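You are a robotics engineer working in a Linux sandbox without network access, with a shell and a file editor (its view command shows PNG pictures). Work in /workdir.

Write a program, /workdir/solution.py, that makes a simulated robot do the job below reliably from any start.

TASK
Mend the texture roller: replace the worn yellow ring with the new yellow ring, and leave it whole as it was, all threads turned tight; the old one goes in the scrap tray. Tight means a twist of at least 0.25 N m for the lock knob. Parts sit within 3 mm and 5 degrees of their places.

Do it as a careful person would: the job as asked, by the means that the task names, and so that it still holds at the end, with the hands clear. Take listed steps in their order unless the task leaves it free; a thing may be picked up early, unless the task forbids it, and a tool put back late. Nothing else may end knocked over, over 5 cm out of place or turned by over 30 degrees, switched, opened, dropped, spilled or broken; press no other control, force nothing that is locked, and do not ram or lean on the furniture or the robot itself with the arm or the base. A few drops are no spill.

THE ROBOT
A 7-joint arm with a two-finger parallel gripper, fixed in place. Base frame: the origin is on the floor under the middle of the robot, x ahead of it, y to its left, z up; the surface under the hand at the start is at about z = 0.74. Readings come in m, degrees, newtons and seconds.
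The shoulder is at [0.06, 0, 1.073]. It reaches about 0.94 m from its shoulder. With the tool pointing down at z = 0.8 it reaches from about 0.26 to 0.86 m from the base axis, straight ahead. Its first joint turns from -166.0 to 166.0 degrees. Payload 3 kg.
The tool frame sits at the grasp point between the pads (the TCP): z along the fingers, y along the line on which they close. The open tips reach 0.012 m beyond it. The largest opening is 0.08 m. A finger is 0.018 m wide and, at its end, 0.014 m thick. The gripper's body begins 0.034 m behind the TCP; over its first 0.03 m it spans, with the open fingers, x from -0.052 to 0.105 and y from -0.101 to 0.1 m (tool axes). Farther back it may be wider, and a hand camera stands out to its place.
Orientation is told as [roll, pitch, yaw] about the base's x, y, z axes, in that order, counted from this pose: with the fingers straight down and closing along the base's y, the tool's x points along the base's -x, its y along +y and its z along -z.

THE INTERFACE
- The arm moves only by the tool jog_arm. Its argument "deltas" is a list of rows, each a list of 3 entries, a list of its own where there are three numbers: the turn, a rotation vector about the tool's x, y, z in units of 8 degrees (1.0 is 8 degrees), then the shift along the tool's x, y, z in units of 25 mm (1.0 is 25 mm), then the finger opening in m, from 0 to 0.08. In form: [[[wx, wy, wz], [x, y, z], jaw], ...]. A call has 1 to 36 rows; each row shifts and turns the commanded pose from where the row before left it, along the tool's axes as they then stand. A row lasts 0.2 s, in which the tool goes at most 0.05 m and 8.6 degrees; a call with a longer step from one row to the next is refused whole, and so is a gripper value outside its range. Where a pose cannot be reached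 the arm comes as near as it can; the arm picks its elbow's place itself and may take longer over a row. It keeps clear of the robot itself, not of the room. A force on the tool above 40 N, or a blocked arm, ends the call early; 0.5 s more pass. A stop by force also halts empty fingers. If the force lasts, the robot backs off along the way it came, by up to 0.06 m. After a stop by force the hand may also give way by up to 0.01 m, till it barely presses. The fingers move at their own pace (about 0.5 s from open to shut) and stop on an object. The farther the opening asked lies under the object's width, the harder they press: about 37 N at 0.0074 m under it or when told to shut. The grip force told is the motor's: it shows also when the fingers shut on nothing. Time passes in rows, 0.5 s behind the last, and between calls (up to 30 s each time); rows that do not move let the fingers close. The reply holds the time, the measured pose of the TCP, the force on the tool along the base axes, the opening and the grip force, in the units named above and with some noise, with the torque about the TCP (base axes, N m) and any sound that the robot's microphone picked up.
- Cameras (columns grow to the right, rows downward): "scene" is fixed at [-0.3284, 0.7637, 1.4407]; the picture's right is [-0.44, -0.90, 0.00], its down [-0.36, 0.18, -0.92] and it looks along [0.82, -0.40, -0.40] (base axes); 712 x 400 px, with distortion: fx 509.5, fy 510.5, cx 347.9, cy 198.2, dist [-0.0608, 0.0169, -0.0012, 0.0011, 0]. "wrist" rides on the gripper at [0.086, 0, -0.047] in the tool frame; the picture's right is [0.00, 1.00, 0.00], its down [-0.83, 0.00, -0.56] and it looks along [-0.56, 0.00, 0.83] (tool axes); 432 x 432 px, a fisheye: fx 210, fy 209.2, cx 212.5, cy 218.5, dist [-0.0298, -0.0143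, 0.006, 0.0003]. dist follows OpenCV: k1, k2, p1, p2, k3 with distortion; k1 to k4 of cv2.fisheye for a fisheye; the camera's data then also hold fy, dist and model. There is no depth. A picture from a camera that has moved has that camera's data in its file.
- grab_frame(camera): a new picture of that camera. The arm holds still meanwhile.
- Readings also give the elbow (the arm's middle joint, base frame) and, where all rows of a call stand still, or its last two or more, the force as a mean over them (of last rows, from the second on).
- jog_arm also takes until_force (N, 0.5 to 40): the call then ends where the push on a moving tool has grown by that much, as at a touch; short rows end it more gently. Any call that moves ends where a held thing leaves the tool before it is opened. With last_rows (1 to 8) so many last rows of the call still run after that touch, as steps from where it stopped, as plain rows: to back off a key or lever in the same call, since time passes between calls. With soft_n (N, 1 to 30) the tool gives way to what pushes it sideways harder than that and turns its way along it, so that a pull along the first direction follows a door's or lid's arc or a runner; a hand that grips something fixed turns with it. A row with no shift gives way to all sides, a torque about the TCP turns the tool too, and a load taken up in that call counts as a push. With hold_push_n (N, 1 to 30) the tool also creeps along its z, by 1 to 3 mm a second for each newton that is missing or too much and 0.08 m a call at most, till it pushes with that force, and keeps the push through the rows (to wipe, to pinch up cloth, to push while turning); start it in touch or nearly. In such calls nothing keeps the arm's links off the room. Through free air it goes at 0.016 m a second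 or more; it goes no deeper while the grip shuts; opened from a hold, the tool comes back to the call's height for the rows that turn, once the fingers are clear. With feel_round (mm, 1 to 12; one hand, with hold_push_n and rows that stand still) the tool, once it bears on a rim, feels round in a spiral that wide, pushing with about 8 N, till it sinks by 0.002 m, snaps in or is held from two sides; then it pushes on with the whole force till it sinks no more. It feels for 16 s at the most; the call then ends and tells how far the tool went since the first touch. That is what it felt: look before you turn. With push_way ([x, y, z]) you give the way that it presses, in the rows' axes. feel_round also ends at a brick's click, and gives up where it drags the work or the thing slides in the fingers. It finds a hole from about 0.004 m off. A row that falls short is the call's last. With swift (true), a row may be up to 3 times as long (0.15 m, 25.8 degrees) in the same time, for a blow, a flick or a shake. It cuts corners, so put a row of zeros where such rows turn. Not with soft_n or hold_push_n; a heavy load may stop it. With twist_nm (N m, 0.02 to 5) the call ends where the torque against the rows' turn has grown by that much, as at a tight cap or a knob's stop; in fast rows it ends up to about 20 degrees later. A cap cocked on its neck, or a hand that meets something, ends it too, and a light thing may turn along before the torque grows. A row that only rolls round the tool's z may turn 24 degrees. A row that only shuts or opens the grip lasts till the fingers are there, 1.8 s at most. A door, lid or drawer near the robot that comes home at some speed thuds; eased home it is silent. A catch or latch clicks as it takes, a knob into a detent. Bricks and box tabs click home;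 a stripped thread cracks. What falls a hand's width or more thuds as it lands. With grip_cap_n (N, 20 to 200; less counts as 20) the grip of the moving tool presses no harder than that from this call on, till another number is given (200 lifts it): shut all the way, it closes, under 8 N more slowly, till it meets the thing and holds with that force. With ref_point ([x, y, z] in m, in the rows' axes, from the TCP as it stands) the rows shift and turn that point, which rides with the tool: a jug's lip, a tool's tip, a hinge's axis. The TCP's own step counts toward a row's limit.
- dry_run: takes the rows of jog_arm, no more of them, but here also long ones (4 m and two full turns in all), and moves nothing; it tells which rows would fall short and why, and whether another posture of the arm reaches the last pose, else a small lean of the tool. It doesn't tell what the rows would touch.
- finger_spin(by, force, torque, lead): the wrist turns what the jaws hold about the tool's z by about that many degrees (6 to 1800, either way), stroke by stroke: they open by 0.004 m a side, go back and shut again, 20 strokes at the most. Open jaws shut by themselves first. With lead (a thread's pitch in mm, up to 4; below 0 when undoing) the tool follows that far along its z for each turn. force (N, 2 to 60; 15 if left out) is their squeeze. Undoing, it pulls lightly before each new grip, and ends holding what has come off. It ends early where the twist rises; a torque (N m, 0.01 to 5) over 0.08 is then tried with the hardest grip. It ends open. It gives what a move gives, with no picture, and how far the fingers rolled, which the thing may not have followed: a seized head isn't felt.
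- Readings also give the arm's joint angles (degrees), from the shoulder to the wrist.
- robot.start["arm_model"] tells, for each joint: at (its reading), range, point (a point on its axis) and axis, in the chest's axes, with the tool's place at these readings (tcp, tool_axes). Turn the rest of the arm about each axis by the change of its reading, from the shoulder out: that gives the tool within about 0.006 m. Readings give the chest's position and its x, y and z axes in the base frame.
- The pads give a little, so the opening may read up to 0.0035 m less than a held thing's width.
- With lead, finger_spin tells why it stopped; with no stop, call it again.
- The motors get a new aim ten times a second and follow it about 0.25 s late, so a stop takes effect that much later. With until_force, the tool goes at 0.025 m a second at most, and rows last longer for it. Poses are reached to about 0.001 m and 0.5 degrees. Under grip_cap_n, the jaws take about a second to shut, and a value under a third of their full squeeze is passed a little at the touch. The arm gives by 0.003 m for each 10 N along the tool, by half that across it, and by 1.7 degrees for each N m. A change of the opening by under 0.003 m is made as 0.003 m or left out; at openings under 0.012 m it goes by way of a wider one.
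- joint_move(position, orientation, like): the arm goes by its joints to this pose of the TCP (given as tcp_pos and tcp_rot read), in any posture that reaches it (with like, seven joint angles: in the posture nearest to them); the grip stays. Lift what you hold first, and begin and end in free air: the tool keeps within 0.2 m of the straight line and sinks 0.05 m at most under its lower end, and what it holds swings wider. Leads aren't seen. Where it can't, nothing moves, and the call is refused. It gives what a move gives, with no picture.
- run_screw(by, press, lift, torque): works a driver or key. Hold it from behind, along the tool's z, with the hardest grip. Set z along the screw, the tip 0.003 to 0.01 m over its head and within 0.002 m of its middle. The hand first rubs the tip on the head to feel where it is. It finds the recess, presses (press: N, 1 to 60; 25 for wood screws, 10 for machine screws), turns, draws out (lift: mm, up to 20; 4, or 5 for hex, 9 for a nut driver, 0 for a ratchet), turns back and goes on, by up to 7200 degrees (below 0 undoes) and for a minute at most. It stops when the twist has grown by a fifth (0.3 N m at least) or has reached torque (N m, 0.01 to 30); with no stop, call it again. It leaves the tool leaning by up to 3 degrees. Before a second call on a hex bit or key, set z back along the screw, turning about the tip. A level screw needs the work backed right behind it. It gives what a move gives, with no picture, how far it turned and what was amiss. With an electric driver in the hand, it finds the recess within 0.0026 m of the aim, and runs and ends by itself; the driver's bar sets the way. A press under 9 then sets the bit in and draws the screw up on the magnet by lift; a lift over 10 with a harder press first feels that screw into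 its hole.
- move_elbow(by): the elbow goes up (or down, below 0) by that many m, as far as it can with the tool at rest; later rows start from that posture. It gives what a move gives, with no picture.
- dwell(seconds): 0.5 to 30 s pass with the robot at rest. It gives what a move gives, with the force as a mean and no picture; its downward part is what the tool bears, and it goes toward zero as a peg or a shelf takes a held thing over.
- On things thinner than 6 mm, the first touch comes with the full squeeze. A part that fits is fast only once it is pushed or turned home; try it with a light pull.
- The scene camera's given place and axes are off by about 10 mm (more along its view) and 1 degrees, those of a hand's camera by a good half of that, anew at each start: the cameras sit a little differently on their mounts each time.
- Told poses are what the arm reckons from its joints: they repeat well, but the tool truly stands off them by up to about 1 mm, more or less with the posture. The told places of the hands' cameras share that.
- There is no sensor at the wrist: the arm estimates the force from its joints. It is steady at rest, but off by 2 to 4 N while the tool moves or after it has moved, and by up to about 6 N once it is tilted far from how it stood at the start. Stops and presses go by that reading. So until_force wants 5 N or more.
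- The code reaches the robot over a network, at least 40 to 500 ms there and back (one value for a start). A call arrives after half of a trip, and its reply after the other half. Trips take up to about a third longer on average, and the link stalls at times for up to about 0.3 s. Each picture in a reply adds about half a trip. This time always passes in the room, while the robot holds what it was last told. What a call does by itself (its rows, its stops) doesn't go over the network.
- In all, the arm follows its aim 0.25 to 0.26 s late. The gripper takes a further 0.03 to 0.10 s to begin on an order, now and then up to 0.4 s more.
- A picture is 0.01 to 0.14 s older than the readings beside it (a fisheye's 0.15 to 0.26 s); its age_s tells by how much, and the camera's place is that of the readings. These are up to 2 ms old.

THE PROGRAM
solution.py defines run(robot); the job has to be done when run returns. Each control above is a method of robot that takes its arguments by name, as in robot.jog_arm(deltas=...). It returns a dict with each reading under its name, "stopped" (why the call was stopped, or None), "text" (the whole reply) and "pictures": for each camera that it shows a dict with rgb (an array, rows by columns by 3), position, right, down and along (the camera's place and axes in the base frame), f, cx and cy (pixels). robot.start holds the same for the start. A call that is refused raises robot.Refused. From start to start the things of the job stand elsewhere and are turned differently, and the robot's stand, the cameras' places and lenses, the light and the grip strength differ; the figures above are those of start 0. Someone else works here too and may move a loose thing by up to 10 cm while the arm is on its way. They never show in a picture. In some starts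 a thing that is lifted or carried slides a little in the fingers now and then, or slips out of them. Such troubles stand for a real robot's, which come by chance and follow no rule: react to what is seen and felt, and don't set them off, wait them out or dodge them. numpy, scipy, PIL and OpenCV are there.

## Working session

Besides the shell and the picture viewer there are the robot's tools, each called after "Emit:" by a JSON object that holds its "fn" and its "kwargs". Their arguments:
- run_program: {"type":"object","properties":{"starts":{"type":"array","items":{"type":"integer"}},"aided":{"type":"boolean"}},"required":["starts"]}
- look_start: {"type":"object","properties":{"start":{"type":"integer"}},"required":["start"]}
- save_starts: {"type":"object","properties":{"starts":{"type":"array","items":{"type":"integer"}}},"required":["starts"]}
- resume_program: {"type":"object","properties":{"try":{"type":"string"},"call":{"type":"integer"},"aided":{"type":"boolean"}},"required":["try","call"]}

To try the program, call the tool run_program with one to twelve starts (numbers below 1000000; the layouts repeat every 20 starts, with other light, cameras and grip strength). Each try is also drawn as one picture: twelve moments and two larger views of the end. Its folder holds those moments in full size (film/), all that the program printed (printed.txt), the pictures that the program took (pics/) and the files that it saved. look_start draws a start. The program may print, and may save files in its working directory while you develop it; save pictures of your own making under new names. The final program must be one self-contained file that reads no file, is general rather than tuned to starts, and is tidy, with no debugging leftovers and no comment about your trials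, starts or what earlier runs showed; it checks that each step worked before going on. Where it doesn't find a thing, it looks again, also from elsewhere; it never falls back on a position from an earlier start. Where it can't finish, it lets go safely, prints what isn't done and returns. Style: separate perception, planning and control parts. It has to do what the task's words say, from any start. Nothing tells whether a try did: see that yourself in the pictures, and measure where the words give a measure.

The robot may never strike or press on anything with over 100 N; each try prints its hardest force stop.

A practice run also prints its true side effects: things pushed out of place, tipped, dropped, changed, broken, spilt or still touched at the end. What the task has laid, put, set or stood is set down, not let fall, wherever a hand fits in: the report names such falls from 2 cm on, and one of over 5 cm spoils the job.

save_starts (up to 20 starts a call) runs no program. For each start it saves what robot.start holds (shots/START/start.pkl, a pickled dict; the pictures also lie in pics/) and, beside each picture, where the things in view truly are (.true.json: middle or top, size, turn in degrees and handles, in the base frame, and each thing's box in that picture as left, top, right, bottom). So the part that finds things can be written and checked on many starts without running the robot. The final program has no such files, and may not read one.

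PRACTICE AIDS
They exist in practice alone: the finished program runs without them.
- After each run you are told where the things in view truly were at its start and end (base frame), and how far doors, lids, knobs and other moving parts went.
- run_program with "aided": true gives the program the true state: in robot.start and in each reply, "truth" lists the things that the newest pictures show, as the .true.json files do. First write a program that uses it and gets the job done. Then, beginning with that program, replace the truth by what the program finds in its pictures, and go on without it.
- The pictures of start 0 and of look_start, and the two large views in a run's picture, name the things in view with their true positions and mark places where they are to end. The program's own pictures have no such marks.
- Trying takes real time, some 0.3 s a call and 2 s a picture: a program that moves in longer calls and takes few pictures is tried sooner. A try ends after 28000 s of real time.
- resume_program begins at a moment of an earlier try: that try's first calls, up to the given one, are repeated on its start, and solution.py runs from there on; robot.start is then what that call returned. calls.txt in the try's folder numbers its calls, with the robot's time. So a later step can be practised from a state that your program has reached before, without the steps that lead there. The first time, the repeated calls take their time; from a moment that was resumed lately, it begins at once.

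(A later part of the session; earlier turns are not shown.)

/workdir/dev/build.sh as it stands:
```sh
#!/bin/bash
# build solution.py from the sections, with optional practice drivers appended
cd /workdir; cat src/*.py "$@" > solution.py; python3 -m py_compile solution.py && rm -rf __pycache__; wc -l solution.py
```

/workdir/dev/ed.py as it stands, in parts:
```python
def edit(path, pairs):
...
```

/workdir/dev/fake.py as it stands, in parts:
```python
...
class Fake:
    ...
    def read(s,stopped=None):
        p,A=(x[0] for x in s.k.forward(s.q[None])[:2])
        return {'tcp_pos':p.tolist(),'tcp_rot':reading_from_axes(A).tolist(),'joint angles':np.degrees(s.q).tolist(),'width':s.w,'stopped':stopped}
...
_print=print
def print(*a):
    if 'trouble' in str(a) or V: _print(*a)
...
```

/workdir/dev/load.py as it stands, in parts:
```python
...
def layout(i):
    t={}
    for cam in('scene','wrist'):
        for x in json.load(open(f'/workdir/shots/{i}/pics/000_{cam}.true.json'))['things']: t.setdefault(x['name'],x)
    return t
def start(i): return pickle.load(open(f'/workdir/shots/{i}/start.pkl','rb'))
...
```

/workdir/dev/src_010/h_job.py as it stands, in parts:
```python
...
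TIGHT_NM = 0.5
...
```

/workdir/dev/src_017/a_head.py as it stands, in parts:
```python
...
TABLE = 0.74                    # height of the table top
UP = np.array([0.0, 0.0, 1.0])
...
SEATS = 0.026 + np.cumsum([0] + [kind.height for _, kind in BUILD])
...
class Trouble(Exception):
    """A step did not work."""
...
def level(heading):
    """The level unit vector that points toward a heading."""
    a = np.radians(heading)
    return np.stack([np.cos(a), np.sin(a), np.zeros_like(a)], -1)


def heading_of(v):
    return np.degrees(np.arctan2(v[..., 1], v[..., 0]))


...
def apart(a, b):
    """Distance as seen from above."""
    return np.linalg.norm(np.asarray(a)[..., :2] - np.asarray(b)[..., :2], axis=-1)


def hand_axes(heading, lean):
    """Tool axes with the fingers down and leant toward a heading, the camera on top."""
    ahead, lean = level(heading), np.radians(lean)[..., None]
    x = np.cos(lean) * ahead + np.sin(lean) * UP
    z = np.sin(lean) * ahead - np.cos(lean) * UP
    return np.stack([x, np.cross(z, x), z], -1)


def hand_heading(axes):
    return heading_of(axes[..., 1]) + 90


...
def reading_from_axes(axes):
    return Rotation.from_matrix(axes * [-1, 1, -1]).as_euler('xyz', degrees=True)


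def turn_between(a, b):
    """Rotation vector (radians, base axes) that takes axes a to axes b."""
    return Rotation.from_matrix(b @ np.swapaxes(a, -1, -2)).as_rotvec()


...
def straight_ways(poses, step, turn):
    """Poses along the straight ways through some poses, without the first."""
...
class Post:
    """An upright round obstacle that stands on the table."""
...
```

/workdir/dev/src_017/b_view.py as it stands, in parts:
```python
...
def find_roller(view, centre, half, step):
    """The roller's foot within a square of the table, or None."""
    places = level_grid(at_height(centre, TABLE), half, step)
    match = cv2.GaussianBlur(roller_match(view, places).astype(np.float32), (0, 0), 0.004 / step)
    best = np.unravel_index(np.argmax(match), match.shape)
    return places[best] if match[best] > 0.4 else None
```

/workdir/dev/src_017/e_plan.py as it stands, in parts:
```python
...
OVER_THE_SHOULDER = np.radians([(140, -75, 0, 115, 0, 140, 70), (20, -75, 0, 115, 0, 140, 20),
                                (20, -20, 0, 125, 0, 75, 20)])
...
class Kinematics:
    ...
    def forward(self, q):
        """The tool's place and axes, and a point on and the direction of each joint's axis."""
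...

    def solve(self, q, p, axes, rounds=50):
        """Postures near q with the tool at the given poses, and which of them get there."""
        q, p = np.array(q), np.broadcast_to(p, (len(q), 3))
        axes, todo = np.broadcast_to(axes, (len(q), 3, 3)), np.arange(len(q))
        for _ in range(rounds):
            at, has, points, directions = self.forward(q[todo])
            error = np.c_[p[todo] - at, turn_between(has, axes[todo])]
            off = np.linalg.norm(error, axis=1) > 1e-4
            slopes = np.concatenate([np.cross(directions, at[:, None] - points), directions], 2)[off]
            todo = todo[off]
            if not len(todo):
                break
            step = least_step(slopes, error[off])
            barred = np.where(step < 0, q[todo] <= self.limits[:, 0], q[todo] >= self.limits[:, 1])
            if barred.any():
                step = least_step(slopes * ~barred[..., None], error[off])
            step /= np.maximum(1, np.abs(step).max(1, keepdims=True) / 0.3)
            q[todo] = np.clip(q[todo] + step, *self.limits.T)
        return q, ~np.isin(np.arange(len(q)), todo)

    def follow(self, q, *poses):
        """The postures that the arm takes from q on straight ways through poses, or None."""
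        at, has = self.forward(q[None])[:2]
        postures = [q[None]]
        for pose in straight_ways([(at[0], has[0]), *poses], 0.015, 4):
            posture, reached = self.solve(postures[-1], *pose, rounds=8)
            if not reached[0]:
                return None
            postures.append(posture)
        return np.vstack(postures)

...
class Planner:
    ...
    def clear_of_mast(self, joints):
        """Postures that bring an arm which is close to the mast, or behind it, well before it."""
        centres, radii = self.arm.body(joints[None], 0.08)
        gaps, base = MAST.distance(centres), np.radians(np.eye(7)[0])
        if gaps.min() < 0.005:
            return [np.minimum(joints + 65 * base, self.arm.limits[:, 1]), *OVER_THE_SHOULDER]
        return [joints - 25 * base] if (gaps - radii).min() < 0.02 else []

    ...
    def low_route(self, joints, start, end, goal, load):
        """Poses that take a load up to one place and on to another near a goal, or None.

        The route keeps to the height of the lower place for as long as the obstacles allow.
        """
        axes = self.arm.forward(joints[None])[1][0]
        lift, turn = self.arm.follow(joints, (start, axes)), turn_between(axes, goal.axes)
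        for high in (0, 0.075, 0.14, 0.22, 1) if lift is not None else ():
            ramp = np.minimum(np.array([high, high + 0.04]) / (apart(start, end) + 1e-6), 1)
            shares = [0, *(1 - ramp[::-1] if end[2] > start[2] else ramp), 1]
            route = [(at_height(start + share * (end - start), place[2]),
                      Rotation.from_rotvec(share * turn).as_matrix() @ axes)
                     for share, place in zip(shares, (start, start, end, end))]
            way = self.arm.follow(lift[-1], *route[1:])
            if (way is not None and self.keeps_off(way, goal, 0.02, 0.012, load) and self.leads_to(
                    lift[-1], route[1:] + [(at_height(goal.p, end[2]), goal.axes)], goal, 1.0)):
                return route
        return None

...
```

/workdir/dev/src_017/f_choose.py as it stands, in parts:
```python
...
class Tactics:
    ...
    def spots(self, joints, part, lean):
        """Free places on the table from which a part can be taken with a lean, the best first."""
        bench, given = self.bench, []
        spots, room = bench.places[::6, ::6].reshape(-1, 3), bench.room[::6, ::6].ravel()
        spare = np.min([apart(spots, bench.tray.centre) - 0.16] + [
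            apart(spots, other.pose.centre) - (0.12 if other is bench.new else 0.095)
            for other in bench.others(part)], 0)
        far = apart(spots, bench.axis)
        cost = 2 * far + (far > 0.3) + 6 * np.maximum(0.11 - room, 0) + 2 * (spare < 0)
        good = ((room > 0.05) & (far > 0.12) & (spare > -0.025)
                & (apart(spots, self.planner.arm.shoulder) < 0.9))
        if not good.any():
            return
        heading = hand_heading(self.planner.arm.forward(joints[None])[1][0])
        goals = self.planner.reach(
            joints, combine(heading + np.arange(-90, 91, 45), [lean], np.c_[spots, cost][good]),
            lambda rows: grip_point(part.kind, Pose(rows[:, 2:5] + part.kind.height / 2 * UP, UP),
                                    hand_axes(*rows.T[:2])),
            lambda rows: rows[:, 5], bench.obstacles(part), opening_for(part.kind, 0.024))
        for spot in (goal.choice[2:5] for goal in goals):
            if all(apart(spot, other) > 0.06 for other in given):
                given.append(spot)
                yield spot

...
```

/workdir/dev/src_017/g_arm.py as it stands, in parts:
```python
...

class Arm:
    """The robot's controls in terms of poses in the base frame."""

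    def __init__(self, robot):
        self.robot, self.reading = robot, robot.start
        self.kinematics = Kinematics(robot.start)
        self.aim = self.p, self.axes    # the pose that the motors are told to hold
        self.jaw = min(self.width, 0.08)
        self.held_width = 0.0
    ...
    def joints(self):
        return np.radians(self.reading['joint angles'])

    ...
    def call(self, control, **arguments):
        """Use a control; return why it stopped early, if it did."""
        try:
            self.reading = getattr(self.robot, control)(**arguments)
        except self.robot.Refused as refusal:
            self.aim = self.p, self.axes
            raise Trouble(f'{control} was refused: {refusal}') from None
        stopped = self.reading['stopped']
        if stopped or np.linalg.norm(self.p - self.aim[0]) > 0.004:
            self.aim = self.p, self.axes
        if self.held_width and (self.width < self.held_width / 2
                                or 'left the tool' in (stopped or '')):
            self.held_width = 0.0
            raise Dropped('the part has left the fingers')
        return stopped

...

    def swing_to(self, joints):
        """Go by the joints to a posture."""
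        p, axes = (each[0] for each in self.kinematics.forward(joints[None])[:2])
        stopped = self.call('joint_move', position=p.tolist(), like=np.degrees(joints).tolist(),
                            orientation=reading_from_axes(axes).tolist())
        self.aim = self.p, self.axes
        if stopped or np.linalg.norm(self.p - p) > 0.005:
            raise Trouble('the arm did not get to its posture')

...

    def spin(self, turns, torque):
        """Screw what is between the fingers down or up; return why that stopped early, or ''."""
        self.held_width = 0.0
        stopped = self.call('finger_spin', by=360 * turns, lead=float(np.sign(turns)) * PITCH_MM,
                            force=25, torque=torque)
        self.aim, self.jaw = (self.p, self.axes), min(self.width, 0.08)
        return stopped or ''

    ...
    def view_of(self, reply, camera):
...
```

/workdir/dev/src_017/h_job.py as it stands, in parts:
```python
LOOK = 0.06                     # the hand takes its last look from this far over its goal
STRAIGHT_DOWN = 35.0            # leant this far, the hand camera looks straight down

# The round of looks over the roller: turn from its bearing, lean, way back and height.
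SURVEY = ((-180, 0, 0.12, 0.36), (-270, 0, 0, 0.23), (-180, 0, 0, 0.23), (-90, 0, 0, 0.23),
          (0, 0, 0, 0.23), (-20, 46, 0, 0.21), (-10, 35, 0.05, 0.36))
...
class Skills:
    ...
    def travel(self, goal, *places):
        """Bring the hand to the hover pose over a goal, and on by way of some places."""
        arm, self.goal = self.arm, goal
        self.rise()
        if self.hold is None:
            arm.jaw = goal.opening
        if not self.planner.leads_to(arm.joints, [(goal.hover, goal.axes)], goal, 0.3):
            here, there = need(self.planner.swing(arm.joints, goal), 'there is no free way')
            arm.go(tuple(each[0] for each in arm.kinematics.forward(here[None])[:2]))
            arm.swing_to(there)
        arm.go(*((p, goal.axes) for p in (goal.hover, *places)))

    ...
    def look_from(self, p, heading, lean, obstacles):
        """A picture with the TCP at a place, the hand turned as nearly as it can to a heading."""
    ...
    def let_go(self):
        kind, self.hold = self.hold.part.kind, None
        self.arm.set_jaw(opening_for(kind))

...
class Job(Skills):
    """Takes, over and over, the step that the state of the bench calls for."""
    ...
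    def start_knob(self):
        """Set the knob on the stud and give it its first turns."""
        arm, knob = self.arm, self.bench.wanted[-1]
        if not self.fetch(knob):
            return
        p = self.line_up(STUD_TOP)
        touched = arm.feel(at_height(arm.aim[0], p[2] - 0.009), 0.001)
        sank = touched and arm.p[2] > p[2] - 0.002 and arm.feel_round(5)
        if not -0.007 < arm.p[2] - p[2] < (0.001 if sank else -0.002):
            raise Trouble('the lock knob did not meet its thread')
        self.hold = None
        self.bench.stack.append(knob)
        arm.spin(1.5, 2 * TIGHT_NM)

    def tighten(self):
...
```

```bash
cd /workdir && cat > /tmp/e3.py <<'EOF'
exec(open('/workdir/dev/ed.py').read())
edit('g_arm.py',[
("    def spin(self, turns, torque):",'''    def roll_pressed(self, wrist):
        """Press the held part down and roll it until the last joint stands at an angle."""
        row = [[0, 0, (wrist - np.degrees(self.joints[6])) / 8 / 30], [0, 0, 0], self.jaw]
        self.call('jog_arm', deltas=[row] * 30, hold_push_n=8, soft_n=6)
        self.aim = self.p, self.axes

    def spin(self, turns, torque):'''),
])
edit('h_job.py',[
('"""Set the knob on the stud and give it its first turns."""','"""Set the knob on the stud, and press it there while its thread catches."""'),
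("""        self.hold = None
        self.bench.stack.append(knob)
        arm.spin(1.5, 2 * TIGHT_NM)
""","""        for wrist in WRIST_STROKE:
            arm.roll_pressed(wrist)
        self.let_go()
        self.bench.stack.append(knob)
"""),
("STRAIGHT_DOWN = 35.0            # leant this far, the hand camera looks straight down\n",
 "STRAIGHT_DOWN = 35.0            # leant this far, the hand camera looks straight down\n"
 "WRIST_STROKE = -160.0, 95.0     # the last joint's angles at the ends of a long turn\n"),
])
EOF
python3 /tmp/e3.py; cat runs/018_start214/printed.txt runs/018_start234/printed.txt | cut -c1-250; tail -30 runs/018_start214/solution.py; ls runs/018_start214/pics shots | head -120 | tr '\n' ' '
```

```text
[53.4, -40.4, 54.9, 132.7, 33.1, 76.0, 91.7]
+x would fall short: row 6, 7, 8, 9, 10, 11, 12, 13, 14, 15, 16 (row 6: the arm would meet the robot's body; short by 0.019 m and 0.0 degrees; another posture of the arm reaches the last pose)
+y would fall short: row 10, 11, 12, 13 (row 10: the arm would meet the robot's body; short by 0.018 m and 0.0 degrees; another posture of the arm reaches the last pose)
+z would fall short: row 7, 8, 9, 10, 11, 12, 13, 14, 15, 16, 17, 18, 19, 20, 21, 22, 23 (row 7: the arm would meet the robot's body; short by 0.01 m and 0.0 degrees; no clear posture reaches the last pose from here)
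-x every row is in reach
elbow tcp_pos: [-0.1541, 0.3806, 1.1115] | joint angles: [53.4, -40.4, 54.9, 132.7, 33.1, 76.0, 91.7] | elbow: [-0.0951, -0.0951, 1.344] | out of reach, approached as far as the arm can: row 1
elbow tcp_pos: [-0.1541, 0.3806, 1.1115] | joint angles: [53.4, -40.4, 54.9, 132.7, 33.1, 76.0, 91.7] | elbow: [-0.0951, -0.0951, 1.344] | out of reach, approached as far as the arm can: row 1
+x would fall short: row 5, 7, 9, 10, 11, 12, 13, 14, 15, 16, 17, 18, 19, 20, 21 (row 5: the arm would meet the robot's body; short by 0.018 m and 0.0 degrees; another posture of the arm reaches the last pose)
[13.6, -66.1, 61.6, 106.7, 57.5, 107.5, 75.5]
+x would fall short: row 10, 11, 12, 13, 14, 15, 16 (row 10: the arm would meet the robot's body; short by 0.019 m and 0.0 degrees; another posture of the arm reaches the last pose)
+y would fall short: row 5, 6, 7, 8, 9, 10, 11, 12, 13 (row 5: the arm would meet the robot's body; short by 0.01 m and 0.0 degrees; no clear posture reaches the last pose from here; it does with the tool turned by [21.0, 21.0, 0.0] degrees about the
+z would fall short: row 8, 9, 10, 11, 12, 13, 14, 15, 16, 17, 18, 19, 20, 21, 22, 23 (row 8: the arm would meet the robot's body; short by 0.018 m and 0.0 degrees; no clear posture reaches the last pose from here)
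-x would fall short: row 16 (row 16: the arm would meet the robot's body; short by 0.013 m and 0.0 degrees; another posture of the arm reaches the last pose)
elbow tcp_pos: [-0.1804, 0.4506, 1.1874] | joint angles: [15.3, -63.3, 62.6, 107.0, 55.3, 105.2, 76.8] | elbow: [-0.215, 0.001, 1.249]
elbow tcp_pos: [-0.1804, 0.4506, 1.1874] | joint angles: [15.3, -63.3, 62.6, 107.0, 55.3, 105.2, 76.8] | elbow: [-0.215, 0.001, 1.249] | out of reach, approached as far as the arm can: row 1
+x would fall short: row 8, 9, 10, 11, 12, 13, 14, 15, 16, 17, 18, 19, 20, 21 (row 8: the arm would meet the robot's body; short by 0.014 m and 0.0 degrees; another posture of the arm reaches the last pose)
                arm.feel(at_height(arm.aim[0], TABLE), 0.004)
            with suppress(Trouble):
                self.let_go()
        with suppress(Trouble):
            self.rise()
            arm.slide(arm.aim[0] + 0.05 * UP)


def run(robot):
    job = Job(robot)
    left = job.work()
    job.leave()
    print('done' if left is None else f'not done: {left}, and the steps after that')

def run(robot):
    arm=Arm(robot)
    def short(o): return ' | '.join(l for l in o['text'].split('\n') if not l.startswith(('t:','ft_','width','finger_f','chest','tcp_rot')))[:420]
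    def dry(name,shift):
        n=int(np.linalg.norm(shift)/0.02)+1
        rows=[[[0,0,0],(np.array(shift)@arm.axes/n/0.025).tolist(),0.08]]*n
        try: print(name,short(robot.dry_run(deltas=rows))[:260])
        except robot.Refused as e: print(name,'refused',e)
    print(robot.start['joint angles'])
    dry('+x',[0.3,0,0]); dry('+y',[0,0.25,0]); dry('+z',[0,0,0.45]); dry('-x',[-0.3,0,0])
    for by in (0.03,0.3):
        try:
            arm.reading=robot.move_elbow(by=by); print('elbow',short(arm.reading))
        except robot.Refused as e: print('refused',e)
    robot.grab_frame(camera='scene')
    dry('+x',[0.4,0.1,0])
runs/018_start214/pics: 000_scene.json 000_scene.png 000_wrist.json 000_wrist.png 007_scene.json 007_scene.png  shots: 0 1 10 11 12 13 14 15 16 17 18 19 2 210 211 213 214 217 221 222 225 230 231 233 234 237 241 242 251 253 254 274 294 3 4 5 6 7 8 9 
```

```bash
cd /workdir && cat > dev/drv_probe.py <<'EOF'

def run(robot):
    arm=Arm(robot); K=arm.kinematics
    def short(o): return ' | '.join(l for l in o['text'].split('\n') if not l.startswith(('t:','ft_','width','finger_f','chest','tcp_rot')))[:330]
    def dry(name,pose):
        rows=[]; aim=arm.p,arm.axes
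        for p,a in straight_ways([aim,pose],0.03,7):
            rows.append([(np.degrees(turn_between(aim[1],a))@aim[1]/8).tolist(),((p-aim[0])@aim[1]/0.025).tolist(),0.08]); aim=p,a
        try: print(name,len(rows),short(robot.dry_run(deltas=rows)))
        except robot.Refused as e: print(name,'refused',e)
    def go(q):
        try: arm.swing_to(q); print('ok',np.degrees(q).round(),arm.p.round(3)); return True
        except Trouble as e: print('NO',np.degrees(q).round(),str(e)[-40:]); return False
    def upright(q):
        p,A=K.forward(q[None])[:2]; return K.solve(q[None],p,hand_axes(hand_heading(A),np.zeros(1)))[0][0]
    go(np.minimum(arm.joints+np.radians([65,0,0,0,0,0,0]),K.limits[:,1]))
    dry('straight',tuple(x[0] for x in K.forward(OVER_THE_SHOULDER[:1])[:2]))
    for q in np.linspace(arm.joints,OVER_THE_SHOULDER[0],6)[1:]: go(upright(q))
    for q in OVER_THE_SHOULDER[1:]: go(q)
EOF
dev/build.sh dev/drv_probe.py
```

```text
1987 solution.py
```

Emit:
{"fn": "run_program", "kwargs": {"starts": [214], "aided": true}}

```text
start 214: the program ran to its end; ended at 17 s after 9 calls; force stops 0; side effects: none; picture: runs/025_start214/film.png
truly, at the start (base frame, m): red ring middle [0.25, 0.655, 0.776], turned 0.0 degrees; white spacer middle [0.25, 0.655, 0.79], turned 0.0 degrees; new yellow ring middle [0.488, 0.635, 0.75], turned 27.0 degrees; white spacer middle [0.25, 0.655, 0.819], turned 0.0 degrees; green ring middle [0.25, 0.655, 0.834], turned 0.0 degrees; white spacer middle [0.25, 0.655, 0.848], turned 0.0 degrees; red ring middle [0.25, 0.655, 0.863], turned 0.0 degrees; end flange middle [0.25, 0.655, 0.878], turned 0.0 degrees; lock knob middle [0.25, 0.655, 0.893], turned 0.0 degrees; worn yellow ring middle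 [0.25, 0.655, 0.805], turned 0.0 degrees; scrap tray top [-0.02, 0.685, 0.744], turned 0.0 degrees
truly, at the end (base frame, m): red ring middle [0.25, 0.655, 0.776], turned 0.0 degrees; white spacer middle [0.25, 0.655, 0.79], turned 0.0 degrees; new yellow ring middle [0.488, 0.635, 0.75], turned 27.0 degrees; white spacer middle [0.25, 0.655, 0.819], turned 0.0 degrees; green ring middle [0.25, 0.655, 0.834], turned 0.0 degrees; white spacer middle [0.25, 0.655, 0.848], turned 0.0 degrees; red ring middle [0.25, 0.655, 0.863], turned 0.0 degrees; end flange middle [0.25, 0.655, 0.878], turned 0.0 degrees; lock knob middle [0.25, 0.655, 0.893], turned 0.0 degrees; worn yellow ring middle [0.25, 0.655, 0.805], turned 0.0 degrees
ok [118. -40.  55. 133.  33.  76.  92.] [-0.375 -0.033  1.111]
straight 18 every row is in reach
ok [123. -48.  42. 130.  30.  89.  86.] [-0.326 -0.019  1.189]
ok [127. -54.  30. 127.  25. 102.  82.] [-0.253 -0.013  1.263]
ok [131. -61.  19. 123.  18. 115.  79.] [-0.16  -0.01   1.325]
ok [135. -68.   9. 119.  10. 128.  75.] [-0.049 -0.01   1.363]
ok [140. -75.  -0. 115.   0. 140.  70.] [ 0.07  -0.008  1.375]
ok [ 20. -75.   0. 115.   0. 140.  20.] [ 0.049 -0.004  1.374]
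ok [ 20. -20.   0. 125.   0.  75.  20.] [0.483 0.154 1.172]
```

```bash
cd /workdir && cat > /tmp/e4.py <<'EOF'
exec(open('/workdir/dev/ed.py').read())
edit('g_arm.py',[
('''class Arm:''','''class Barred(Trouble):
    """The robot has refused a call."""


class Arm:'''),
("raise Trouble(f'{control} was refused","raise Barred(f'{control} was refused"),
(("    def swing_to(self, joints):","        self.aim = self.p, self.axes\n        if stopped or np.linalg.norm(self.p - p) > 0.005:\n            raise Trouble('the arm did not get to its posture')"),
'''    def swing_to(self, joints, halvings=3):
        """Go by the joints to a posture with the fingers down; by halves if that is refused."""
        p, axes = self.kinematics.pose(joints)
        try:
            stopped = self.call('joint_move', position=p.tolist(), like=np.degrees(joints).tolist(),
                                orientation=reading_from_axes(axes).tolist())
        except Barred:
            if not halvings:
                raise
            for posture in (self.kinematics.upright((self.joints + joints) / 2), joints):
                self.swing_to(posture, halvings - 1)
            return
'''),
])
edit('e_plan.py',[
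("    def solve(self, q, p, axes, rounds=50):",'''    def pose(self, joints):
        """The tool's place and axes in one posture."""
        return tuple(each[0] for each in self.forward(joints[None])[:2])

    def upright(self, joints):
        """The posture near a given one with the tool in the same place, the fingers down."""
        p, axes = self.pose(joints)
        return self.solve(joints[None], p, hand_axes(hand_heading(axes), 0.0))[0][0]

    def solve(self, q, p, axes, rounds=50):'''),
("""        at, has = self.forward(q[None])[:2]
        postures = [q[None]]
        for pose in straight_ways([(at[0], has[0]), *poses], 0.015, 4):""","""        postures = [q[None]]
        for pose in straight_ways([self.pose(q), *poses], 0.015, 4):"""),
("axes = self.arm.forward(joints[None])[1][0]","axes = self.arm.pose(joints)[1]"),
])
s=open('/workdir/src/f_choose.py').read().replace("self.planner.arm.forward(joints[None])[1][0]","self.planner.arm.pose(joints)[1]"); open('/workdir/src/f_choose.py','w').write(s)
edit('h_job.py',[("arm.go(tuple(each[0] for each in arm.kinematics.forward(here[None])[:2]))","arm.go(arm.kinematics.pose(here))")])
EOF
python3 /tmp/e4.py; dev/build.sh dev/drv_log.py
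```

```text
2070 solution.py
```

Emit:
{"fn": "save_starts", "kwargs": {"starts": [313,314,333,334,353,354,373,374,310,330,311,331,301,321,305,325,302,322,317,337]}}

```text
shots/313: start.pkl, pics/000_scene.true.json, pics/000_wrist.true.json
shots/314: start.pkl, pics/000_scene.true.json, pics/000_wrist.true.json
shots/333: start.pkl, pics/000_scene.true.json, pics/000_wrist.true.json
shots/334: start.pkl, pics/000_scene.true.json, pics/000_wrist.true.json
shots/353: start.pkl, pics/000_scene.true.json, pics/000_wrist.true.json
shots/354: start.pkl, pics/000_scene.true.json, pics/000_wrist.true.json
shots/373: start.pkl, pics/000_scene.true.json, pics/000_wrist.true.json
shots/374: start.pkl, pics/000_scene.true.json, pics/000_wrist.true.json
shots/310: start.pkl, pics/000_scene.true.json, pics/000_wrist.true.json
shots/330: start.pkl, pics/000_scene.true.json, pics/000_wrist.true.json
shots/311: start.pkl, pics/000_scene.true.json, pics/000_wrist.true.json
shots/331: start.pkl, pics/000_scene.true.json, pics/000_wrist.true.json
shots/301: start.pkl, pics/000_scene.true.json, pics/000_wrist.true.json
shots/321: start.pkl, pics/000_scene.true.json, pics/000_wrist.true.json
shots/305: start.pkl, pics/000_scene.true.json, pics/000_wrist.true.json
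shots/325: start.pkl, pics/000_scene.true.json, pics/000_wrist.true.json
shots/302: start.pkl, pics/000_scene.true.json, pics/000_wrist.true.json
shots/322: start.pkl, pics/000_scene.true.json, pics/000_wrist.true.json
shots/317: start.pkl, pics/000_scene.true.json, pics/000_wrist.true.json
shots/337: start.pkl, pics/000_scene.true.json, pics/000_wrist.true.json
```

Emit:
{"fn": "save_starts", "kwargs": {"starts": [300,303,304,306,307,308,309,312,315,316,318,319,320,323,324,326,332,335,338,329]}}

```text
shots/300: start.pkl, pics/000_scene.true.json, pics/000_wrist.true.json
shots/303: start.pkl, pics/000_scene.true.json, pics/000_wrist.true.json
shots/304: start.pkl, pics/000_scene.true.json, pics/000_wrist.true.json
shots/306: start.pkl, pics/000_scene.true.json, pics/000_wrist.true.json
shots/307: start.pkl, pics/000_scene.true.json, pics/000_wrist.true.json
shots/308: start.pkl, pics/000_scene.true.json, pics/000_wrist.true.json
shots/309: start.pkl, pics/000_scene.true.json, pics/000_wrist.true.json
shots/312: start.pkl, pics/000_scene.true.json, pics/000_wrist.true.json
shots/315: start.pkl, pics/000_scene.true.json, pics/000_wrist.true.json
shots/316: start.pkl, pics/000_scene.true.json, pics/000_wrist.true.json
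shots/318: start.pkl, pics/000_scene.true.json, pics/000_wrist.true.json
shots/319: start.pkl, pics/000_scene.true.json, pics/000_wrist.true.json
shots/320: start.pkl, pics/000_scene.true.json, pics/000_wrist.true.json
shots/323: start.pkl, pics/000_scene.true.json, pics/000_wrist.true.json
shots/324: start.pkl, pics/000_scene.true.json, pics/000_wrist.true.json
shots/326: start.pkl, pics/000_scene.true.json, pics/000_wrist.true.json
shots/332: start.pkl, pics/000_scene.true.json, pics/000_wrist.true.json
shots/335: start.pkl, pics/000_scene.true.json, pics/000_wrist.true.json
shots/338: start.pkl, pics/000_scene.true.json, pics/000_wrist.true.json
shots/329: start.pkl, pics/000_scene.true.json, pics/000_wrist.true.json
```

```bash
cd /workdir && cat > dev/t_starts.py <<'EOF'
"""survey kinematics from every saved start"""
import sys,os; A=sys.argv[1:]; sys.argv=['x']; __name__='y'
exec(open('/workdir/dev/fake.py').read())
pole=Post(np.array([-0.17,0.165,0]),0.02,2)
for i in sorted(int(x) for x in os.listdir('/workdir/shots'))[int(A[0])::2]:
    if i<int(A[1]): continue
    r=Fake(i); job=r.job=Job(r); arm=job.arm; s=start(i); q0=np.degrees(arm.joints).round()
    T=np.array(layout(i)['lock knob']['centre']) if 'lock knob' in layout(i) else None
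    found=[find_roller(arm.view_of(s,c),np.zeros(3),1.0,0.005) for c in('wrist','scene')]
    roller=next((f for f in found if f is not None),None)
    P=job.planner.clear_of_mast(arm.joints); low=[]
    _j=r.jog_arm
    try:
        for q in P: arm.swing_to(q)
        for turn,lean,back,height in SURVEY:
            b=heading_of(roller-arm.kinematics.shoulder)
            job.look_from(roller-back*level(b)+height*UP,b+turn,lean,[Post(roller,0.04,TABLE+SEATS[-1]+0.005)])
        res='ok'
    except Exception as e: res=repr(e)
    _print(i,q0,np.round(s['tcp_pos'],2),np.round(s['tcp_rot']),len(P),[None if f is None else round(float(apart(f,T))*1e3) for f in found],res,r.swings)
EOF
(OMP_NUM_THREADS=1 python3 dev/t_starts.py 0 300 > /tmp/o1 & OMP_NUM_THREADS=1 python3 dev/t_starts.py 1 300 > /tmp/o2; wait); sort -n /tmp/o1 /tmp/o2
```

```text
300 [  7. -42.  -9. 155.  -6.  67.   3.] [ 0.38 -0.02  1.08] [0. 0. 0.] 0 [None, 31] ok 0
301 [ 74.  -4.  14. 114.   1.  71.  87.] [0.08 0.54 1.14] [0. 0. 0.] 0 [15, 15] ok 0
302 [ 66. -36.  23. 139.  14.  76.  81.] [0.03 0.38 1.15] [0. 0. 0.] 0 [13, 23] ok 0
303 [ 55.  -6.   0. 122.   0.  64.  55.] [0.36 0.42 1.1 ] [0. 0. 0.] 0 [5, 13] ok 0
304 [ -5. -14.  -5. 132.  -2.  61.  -9.] [ 0.52 -0.08  1.08] [0. 0. 0.] 0 [None, 38] ok 0
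305 [ 68. -14.  36. 116.   8.  76. 101.] [-0.09  0.48  1.18] [ 0. -0.  0.] 1 [11, 18] ok 3
306 [-31. -31. -19. 136. -10.  74. -45.] [ 0.3  -0.32  1.15] [0. 0. 0.] 0 [0, 65] ok 1
307 [ -0. -38.  -2. 142.  -2.  77.  -2.] [ 0.41 -0.02  1.16] [0. 0. 0.] 0 [15, 36] ok 0
308 [ 55.  -9.   0. 124.   0.  65.  56.] [0.34 0.41 1.1 ] [ 0. -0.  0.] 0 [3, 33] ok 0
309 [  4. -11.   1. 128.   0.  63.   5.] [0.54 0.04 1.09] [ 0. -0.  0.] 0 [8, 23] ok 2
310 [ 69.  -6.  18. 112.   2.  75.  86.] [0.08 0.53 1.17] [0. 0. 0.] 0 [11, 21] ok 0
311 [ 61. -17.   3. 120.   1.  77.  64.] [0.27 0.42 1.19] [0. 0. 0.] 0 [16, 63] ok 0
312 [-68.  -9.  -3. 114.  -0.  75. -70.] [ 0.23 -0.48  1.17] [0. 0. 0.] 0 [9, 66] ok 0
313 [ 40. -36.   2. 137.   1.  79.  42.] [0.32 0.25 1.18] [ 0. -0.  0.] 0 [16, 21] ok 2
314 [ 46.  -9.   0. 127.   0.  62.  46.] [0.41 0.36 1.08] [0. 0. 0.] 0 [10, 10] ok 2
315 [-66. -30.  -2. 133.  -1.  77. -68.] [ 0.2  -0.36  1.17] [0. 0. 0.] 0 [9, 37] ok 0
316 [ -4. -40.  -2. 146.  -1.  74.  -5.] [ 0.4  -0.04  1.13] [ 0.  0. -0.] 0 [6, 46] ok 2
317 [ 69. -20.   1. 137.   0.  64.  70.] [0.21 0.41 1.09] [0. 0. 0.] 0 [7, 41] ok 0
318 [-16. -29.  -1. 140.  -0.  69. -17.] [ 0.44 -0.12  1.12] [ 0. -0.  0.] 0 [7, 61] ok 1
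319 [  9. -39.   1. 148.   1.  71.  10.] [0.4  0.06 1.12] [ 0.  0. -0.] 0 [15, 25] ok 0
320 [ 15. -37.   1. 148.   1.  69.  16.] [0.4  0.1  1.11] [0. 0. 0.] 0 [6, 40] ok 0
321 [ 42. -25.   1. 136.   0.  69.  43.] [0.36 0.29 1.12] [0. 0. 0.] 0 [5, 49] ok 0
322 [ 78. -19. -20. 134.  -7.  65.  63.] [0.3  0.38 1.1 ] [0. 0. 0.] 0 [2, 29] ok 0
323 [ 70. -18.   1. 132.   0.  66.  71.] [0.21 0.43 1.11] [0. 0. 0.] 0 [2, 88] ok 0
324 [-63. -15.  -2. 122.  -0.  73. -65.] [ 0.26 -0.43  1.16] [0. 0. 0.] 0 [6, 70] ok 0
325 [ 51. -24.  38. 125.  15.  75.  82.] [0.02 0.46 1.16] [0. 0. 0.] 0 [21, 39] ok 2
326 [ 25. -22.   1. 128.   0.  75.  26.] [0.45 0.2  1.17] [0. 0. 0.] 0 [0, 34] ok 0
329 [ 21. -37.   2. 144.   1.  72.  22.] [0.39 0.14 1.13] [ 0. -0.  0.] 0 [3, 39] ok 0
330 [ 66. -37.  26. 134.  16.  81.  84.] [-0.    0.37  1.18] [0. 0. 0.] 1 [5, 35] ok 3
331 [ 34. -20.   2. 125.   1.  74.  35.] [0.43 0.26 1.17] [0. 0. 0.] 0 [None, 0] ok 0
332 [ -7. -22. -16. 138.  -6.  63. -18.] [ 0.45 -0.17  1.09] [0. 0. 0.] 0 [None, 47] ok 1
333 [ 73. -16.  34. 124.   9.  70. 103.] [-0.11  0.46  1.13] [0. 0. 0.] 1 [5, 18] ok 3
334 [ 74. -29.   2. 138.   1.  70.  75.] [0.15 0.39 1.13] [-0.  0.  0.] 0 [14, 64] ok 0
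335 [-76. -13.  -2. 117.  -1.  76. -79.] [ 0.15 -0.48  1.18] [0. 0. 0.] 0 [4, 43] ok 0
337 [ 39. -11.  55. 114.   9.  72.  90.] [-0.01  0.52  1.15] [0. 0. 0.] 0 [5, 50] ok 1
338 [ 12. -43.  -5. 152.  -4.  71.  10.] [0.38 0.03 1.1 ] [ 0.  0. -0.] 0 [7, 0] ok 0
353 [ 78. -24.   2. 131.   1.  72.  79.] [0.13 0.42 1.15] [0. 0. 0.] 0 [7, 47] ok 0
354 [ 26. -11.   1. 122.   0.  69.  27.] [0.5  0.23 1.13] [0. 0. 0.] 0 [None, 21] ok 2
373 [ 32. -24.  61. 125.  23.  69.  82.] [-0.02  0.48  1.1 ] [0. 0. 0.] 1 [0, 28] ok 2
374 [ 70. -32.  30. 144.  17.  66.  88.] [-0.03  0.38  1.09] [0. 0. 0.] 1 [16, 16] ok 3
```

Emit:
{"fn": "run_program", "kwargs": {"starts": [233,274,221,305,330,374,315,319], "aided": true}}

```text
start 233: the program ran to its end; ended at 1192 s after 349 calls; force stops 1, the hardest at 40 N; side effects: none; picture: runs/028_start233/film.png
truly, at the start (base frame, m): red ring middle [0.3, 0.655, 0.776], turned 0.0 degrees; white spacer middle [0.3, 0.655, 0.79], turned 0.0 degrees; new yellow ring middle [0.407, 0.733, 0.75], turned -126.0 degrees; white spacer middle [0.3, 0.655, 0.819], turned 0.0 degrees; green ring middle [0.3, 0.655, 0.834], turned 0.0 degrees; white spacer middle [0.3, 0.655, 0.848], turned 0.0 degrees; red ring middle [0.3, 0.655, 0.863], turned 0.0 degrees; end flange middle [0.3, 0.655, 0.878], turned 0.0 degrees; lock knob middle [0.3, 0.655, 0.893], turned 0.0 degrees; worn yellow ring middle [0.3, 0.655, 0.805], turned 0.0 degrees; scrap tray top [0.03, 0.685, 0.744], turned 0.0 degrees
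truly, at the end (base frame, m): red ring middle [0.3, 0.655, 0.776], turned 0.0 degrees; white spacer middle [0.3, 0.655, 0.79], turned 0.0 degrees; new yellow ring middle [0.3, 0.655, 0.805], turned -96.0 degrees; white spacer middle [0.3, 0.656, 0.819], turned 60.0 degrees; green ring middle [0.3, 0.655, 0.834], turned -45.0 degrees; white spacer middle [0.3, 0.655, 0.848], turned 30.0 degrees; red ring middle [0.301, 0.655, 0.863], turned 15.0 degrees; end flange middle [0.301, 0.655, 0.878], turned 15.0 degrees; lock knob middle [0.3, 0.655, 0.893], turned 6.0 degrees; worn yellow ring middle [0.031, 0.686, 0.754], turned 60.0 degrees; scrap tray top [0.03, 0.685, 0.744], turned 0.0 degrees; scrap tray middle [0.03, 0.685, 0.757], turned 0.0 degrees; leaflet middle [0.308, 0.963, 0.873], turned 13.0 degrees
  the lock knob has slipped out of the fingers
  the lock knob has slipped out of the fingers
  trouble: the hand did not get to its place
done

start 274: the program ran to its end; ended at 959 s after 285 calls; force stops 0; side effects: none; picture: runs/028_start274/film.png
truly, at the start (base frame, m): red ring middle [0.25, 0.655, 0.776], turned 0.0 degrees; white spacer middle [0.25, 0.655, 0.79], turned 0.0 degrees; new yellow ring middle [0.488, 0.635, 0.75], turned 27.0 degrees; white spacer middle [0.25, 0.655, 0.819], turned 0.0 degrees; green ring middle [0.25, 0.655, 0.834], turned 0.0 degrees; white spacer middle [0.25, 0.655, 0.848], turned 0.0 degrees; red ring middle [0.25, 0.655, 0.863], turned 0.0 degrees; end flange middle [0.25, 0.655, 0.878], turned 0.0 degrees; lock knob middle [0.25, 0.655, 0.893], turned 0.0 degrees; worn yellow ring middle [0.25, 0.655, 0.805], turned 0.0 degrees; scrap tray top [-0.02, 0.685, 0.744], turned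 0.0 degrees
truly, at the end (base frame, m): red ring middle [0.25, 0.656, 0.776], turned 0.0 degrees; white spacer middle [0.25, 0.656, 0.79], turned 0.0 degrees; new yellow ring middle [0.25, 0.655, 0.805], turned 28.0 degrees; white spacer middle [0.25, 0.656, 0.819], turned 45.0 degrees; green ring middle [0.25, 0.655, 0.834], turned -15.0 degrees; white spacer middle [0.249, 0.655, 0.848], turned 15.0 degrees; red ring middle [0.249, 0.656, 0.863], turned 0.0 degrees; end flange middle [0.25, 0.656, 0.878], turned 15.0 degrees; lock knob middle [0.25, 0.655, 0.893], turned -19.0 degrees; worn yellow ring middle [-0.02, 0.683, 0.754], turned -15.0 degrees; scrap tray top [-0.02, 0.685, 0.744], turned 0.0 degrees; scrap tray middle [-0.02, 0.685, 0.757], turned 0.0 degrees; leaflet middle [0.295, 1.0, 0.873], turned 9.0 degrees
done

start 221: the program ran to its end; ended at 1096 s after 322 calls; force stops 0; side effects: none; picture: runs/028_start221/film.png
truly, at the start (base frame, m): red ring middle [0.3, 0.755, 0.776], turned 0.0 degrees; white spacer middle [0.3, 0.755, 0.79], turned 0.0 degrees; new yellow ring middle [0.417, 0.71, 0.75], turned 29.0 degrees; white spacer middle [0.3, 0.755, 0.819], turned 0.0 degrees; green ring middle [0.3, 0.755, 0.834], turned 0.0 degrees; white spacer middle [0.3, 0.755, 0.848], turned 0.0 degrees; red ring middle [0.3, 0.755, 0.863], turned 0.0 degrees; end flange middle [0.3, 0.755, 0.878], turned 0.0 degrees; lock knob middle [0.3, 0.755, 0.893], turned 0.0 degrees; worn yellow ring middle [0.3, 0.755, 0.805], turned 0.0 degrees; scrap tray top [0.03, 0.785, 0.744], turned 0.0 degrees
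truly, at the end (base frame, m): red ring middle [0.3, 0.755, 0.776], turned 0.0 degrees; white spacer middle [0.3, 0.755, 0.79], turned 0.0 degrees; new yellow ring middle [0.299, 0.755, 0.805], turned 44.0 degrees; white spacer middle [0.299, 0.756, 0.819], turned 30.0 degrees; green ring middle [0.3, 0.756, 0.834], turned 13.0 degrees; white spacer middle [0.3, 0.756, 0.848], turned 1.0 degrees; red ring middle [0.299, 0.756, 0.863], turned 14.0 degrees; end flange middle [0.3, 0.756, 0.878], turned -15.0 degrees; lock knob middle [0.3, 0.755, 0.893], turned -12.0 degrees; worn yellow ring middle [0.031, 0.788, 0.754], turned 165.0 degrees; scrap tray top [0.03, 0.785, 0.744], turned 0.0 degrees; scrap tray middle [0.03, 0.785, 0.757], turned 0.0 degrees; leaflet middle [0.345, 1.072, 0.873], turned -1.0 degrees
  the green ring has slipped out of the fingers
  the top spacer has slipped out of the fingers
done

start 305: the program ran to its end; ended at 705 s after 184 calls; force stops 0; side effects: none; picture: runs/028_start305/film.png
truly, at the start (base frame, m): red ring middle [0.35, 0.655, 0.776], turned 0.0 degrees; white spacer middle [0.35, 0.655, 0.79], turned 0.0 degrees; new yellow ring middle [0.322, 0.772, 0.75], turned 64.0 degrees; white spacer middle [0.35, 0.655, 0.819], turned 0.0 degrees; green ring middle [0.35, 0.655, 0.834], turned 0.0 degrees; white spacer middle [0.35, 0.655, 0.848], turned 0.0 degrees; red ring middle [0.35, 0.655, 0.863], turned 0.0 degrees; end flange middle [0.35, 0.655, 0.878], turned 0.0 degrees; lock knob middle [0.35, 0.655, 0.893], turned 0.0 degrees; worn yellow ring middle [0.35, 0.655, 0.805], turned 0.0 degrees; scrap tray top [0.08, 0.685, 0.744], turned 0.0 degrees
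truly, at the end (base frame, m): red ring middle [0.35, 0.655, 0.776], turned 0.0 degrees; white spacer middle [0.349, 0.656, 0.79], turned 0.0 degrees; new yellow ring middle [0.322, 0.772, 0.75], turned 64.0 degrees; white spacer middle [0.093, 0.52, 0.744], turned 1.0 degrees; green ring middle [0.574, 0.662, 0.75], turned 45.0 degrees; white spacer middle [0.19, 0.495, 0.744], turned -44.0 degrees; red ring middle [0.429, 0.447, 0.75], turned -44.0 degrees; end flange middle [0.525, 0.54, 0.745], turned -1.0 degrees; lock knob middle [0.287, 0.493, 0.75], turned 70.0 degrees; worn yellow ring middle [0.405, 0.544, 0.75], turned 91.0 degrees; scrap tray top [0.08, 0.685, 0.744], turned 0.0 degrees; scrap tray middle [0.08, 0.685, 0.757], turned 0.0 degrees
  the lock knob has slipped out of the fingers
  the worn yellow ring has slipped out of the fingers
  trouble: there is no free way
  trouble: there is no free way
  trouble: there is no free way
  trouble: there is no free way
  trouble: there is no free way
not done: put the worn yellow ring in the scrap tray

start 330: the program ran to its end; ended at 1441 s after 372 calls; force stops 0; side effects: none; picture: runs/028_start330/film.png
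truly, at the start (base frame, m): red ring middle [0.3, 0.705, 0.776], turned 0.0 degrees; white spacer middle [0.3, 0.705, 0.79], turned 0.0 degrees; new yellow ring middle [0.365, 0.823, 0.75], turned 114.0 degrees; white spacer middle [0.3, 0.705, 0.819], turned 0.0 degrees; green ring middle [0.3, 0.705, 0.834], turned 0.0 degrees; white spacer middle [0.3, 0.705, 0.848], turned 0.0 degrees; red ring middle [0.3, 0.705, 0.863], turned 0.0 degrees; end flange middle [0.3, 0.705, 0.878], turned 0.0 degrees; lock knob middle [0.3, 0.705, 0.893], turned 0.0 degrees; worn yellow ring middle [0.3, 0.705, 0.805], turned 0.0 degrees; scrap tray top [0.03, 0.735, 0.744], turned 0.0 degrees
truly, at the end (base frame, m): red ring middle [0.3, 0.705, 0.776], turned 0.0 degrees; white spacer middle [0.3, 0.705, 0.79], turned 0.0 degrees; new yellow ring middle [0.3, 0.705, 0.805], turned 41.0 degrees; white spacer middle [0.3, 0.706, 0.819], turned -2.0 degrees; green ring middle [0.299, 0.706, 0.834], turned -32.0 degrees; white spacer middle [0.3, 0.706, 0.848], turned -45.0 degrees; red ring middle [0.3, 0.705, 0.863], turned 0.0 degrees; end flange middle [0.3, 0.704, 0.878], turned 15.0 degrees; lock knob middle [0.3, 0.705, 0.893], turned -52.0 degrees; worn yellow ring middle [0.029, 0.732, 0.754], turned -30.0 degrees; scrap tray top [0.03, 0.735, 0.744], turned 0.0 degrees; scrap tray middle [0.03, 0.735, 0.757], turned 0.0 degrees; leaflet middle [0.183, 1.035, 0.873], turned 6.0 degrees
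  the green ring has slipped out of the fingers
  the new yellow ring has slipped out of the fingers
  trouble: the hand did not get to its place
  the lock knob has slipped out of the fingers
  trouble: the hand did not get to its place
done

start 374: the program ran to its end; ended at 983 s after 277 calls; force stops 0; side effects: none; picture: runs/028_start374/film.png
truly, at the start (base frame, m): red ring middle [0.25, 0.655, 0.776], turned 0.0 degrees; white spacer middle [0.25, 0.655, 0.79], turned 0.0 degrees; new yellow ring middle [0.489, 0.634, 0.75], turned 27.0 degrees; white spacer middle [0.25, 0.655, 0.819], turned 0.0 degrees; green ring middle [0.25, 0.655, 0.834], turned 0.0 degrees; white spacer middle [0.25, 0.655, 0.848], turned 0.0 degrees; red ring middle [0.25, 0.655, 0.863], turned 0.0 degrees; end flange middle [0.25, 0.655, 0.878], turned 0.0 degrees; lock knob middle [0.25, 0.655, 0.893], turned 0.0 degrees; worn yellow ring middle [0.25, 0.655, 0.805], turned 0.0 degrees; scrap tray top [-0.02, 0.685, 0.744], turned 0.0 degrees
truly, at the end (base frame, m): red ring middle [0.25, 0.655, 0.776], turned 0.0 degrees; white spacer middle [0.25, 0.655, 0.79], turned 1.0 degrees; new yellow ring middle [0.25, 0.655, 0.805], turned 30.0 degrees; white spacer middle [0.25, 0.655, 0.819], turned 45.0 degrees; green ring middle [0.25, 0.656, 0.834], turned -14.0 degrees; white spacer middle [0.25, 0.655, 0.848], turned 13.0 degrees; red ring middle [0.25, 0.656, 0.863], turned 1.0 degrees; end flange middle [0.251, 0.655, 0.878], turned 15.0 degrees; lock knob middle [0.25, 0.655, 0.893], turned -31.0 degrees; worn yellow ring middle [-0.02, 0.683, 0.754], turned 15.0 degrees; scrap tray top [-0.02, 0.685, 0.744], turned 0.0 degrees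; scrap tray middle [-0.02, 0.685, 0.757], turned 0.0 degrees; leaflet middle [0.295, 1.0, 0.873], turned 9.0 degrees
done

start 315: the program ran to its end; ended at 1070 s after 323 calls; force stops 9, the hardest at 51 N; side effects: none; picture: runs/028_start315/film.png
truly, at the start (base frame, m): red ring middle [0.322, -0.746, 0.776], turned -135.0 degrees; new yellow ring middle [0.448, -0.79, 0.75], turned -4.0 degrees; green ring middle [0.322, -0.746, 0.834], turned -135.0 degrees; white spacer middle [0.322, -0.746, 0.848], turned -135.0 degrees; red ring middle [0.322, -0.746, 0.863], turned -135.0 degrees; end flange middle [0.322, -0.746, 0.878], turned -135.0 degrees; lock knob middle [0.322, -0.746, 0.893], turned -135.0 degrees; worn yellow ring middle [0.322, -0.746, 0.805], turned -135.0 degrees; scrap tray top [0.534, -0.576, 0.744], turned -135.0 degrees
truly, at the end (base frame, m): red ring middle [0.322, -0.746, 0.776], turned -135.0 degrees; white spacer middle [0.322, -0.746, 0.79], turned -135.0 degrees; new yellow ring middle [0.322, -0.747, 0.805], turned 86.0 degrees; green ring middle [0.322, -0.745, 0.834], turned -136.0 degrees; white spacer middle [0.322, -0.745, 0.848], turned -136.0 degrees; red ring middle [0.322, -0.746, 0.863], turned 165.0 degrees; end flange middle [0.322, -0.747, 0.878], turned 165.0 degrees; lock knob middle [0.322, -0.746, 0.902], turned -149.0 degrees; worn yellow ring middle [0.535, -0.573, 0.754], turned -165.0 degrees; scrap tray top [0.534, -0.576, 0.744], turned -135.0 degrees; scrap tray middle [0.534, -0.576, 0.757], turned -135.0 degrees; leaflet middle [0.64, -0.942, 0.873], turned -124.0 degrees
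  trouble: a place to look from is out of reach
  trouble: a place to look from is out of reach
  trouble: a place to look from is out of reach
  the lock knob has slipped out of the fingers
  trouble: the hand did not get to its place
  the lock knob has slipped out of the fingers
  trouble: the hand did not get to its place
  trouble: the hand did not get to its place
  trouble: the hand did not get to its place
  trouble: the hand did not get to its place
  trouble: the hand did not get to its place
  trouble: the hand did not get to its place
not done: lay the lock knob down

start 319: the program ran to its end; ended at 1774 s after 473 calls; force stops 9, the hardest at 49 N; side effects: none; picture: runs/028_start319/film.png
truly, at the start (base frame, m): red ring middle [0.711, 0.286, 0.776], turned -45.0 degrees; white spacer middle [0.711, 0.286, 0.79], turned -45.0 degrees; new yellow ring middle [0.722, 0.063, 0.75], turned 8.0 degrees; white spacer middle [0.711, 0.286, 0.819], turned -45.0 degrees; green ring middle [0.711, 0.286, 0.834], turned -45.0 degrees; white spacer middle [0.711, 0.286, 0.848], turned -45.0 degrees; red ring middle [0.711, 0.286, 0.863], turned -45.0 degrees; end flange middle [0.711, 0.286, 0.878], turned -45.0 degrees; lock knob middle [0.711, 0.286, 0.893], turned -45.0 degrees; worn yellow ring middle [0.711, 0.286, 0.805], turned -45.0 degrees; scrap tray top [0.541, 0.498, 0.744], turned -45.0 degrees
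truly, at the end (base frame, m): red ring middle [0.711, 0.286, 0.776], turned -45.0 degrees; white spacer middle [0.711, 0.286, 0.79], turned -45.0 degrees; new yellow ring middle [0.71, 0.287, 0.805], turned 23.0 degrees; white spacer middle [0.711, 0.287, 0.819], turned -45.0 degrees; green ring middle [0.711, 0.287, 0.834], turned 30.0 degrees; white spacer middle [0.711, 0.287, 0.848], turned -105.0 degrees; red ring middle [0.71, 0.286, 0.863], turned 0.0 degrees; end flange middle [0.711, 0.285, 0.878], turned 0.0 degrees; lock knob middle [0.711, 0.286, 0.893], turned 142.0 degrees; worn yellow ring middle [0.538, 0.498, 0.754], turned -150.0 degrees; scrap tray top [0.541, 0.498, 0.744], turned -45.0 degrees; scrap tray middle [0.541, 0.498, 0.757], turned -45.0 degrees; leaflet middle [0.953, 0.585, 0.873], turned -62.0 degrees
  the lock knob has slipped out of the fingers
  trouble: the hand did not get to its place
  trouble: the hand did not get to its place
  trouble: the hand did not get to its place
  the lock knob has slipped out of the fingers
  trouble: the hand did not get to its place
  the lock knob has slipped out of the fingers
  trouble: the hand did not get to its place
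  trouble: the hand did not get to its place
  the lock knob has slipped out of the fingers
  the lock knob has slipped out of the fingers
  trouble: the hand did not get to its place
  trouble: the hand did not get to its place
  the lock knob has slipped out of the fingers
  the lock knob has slipped out of the fingers
done
```

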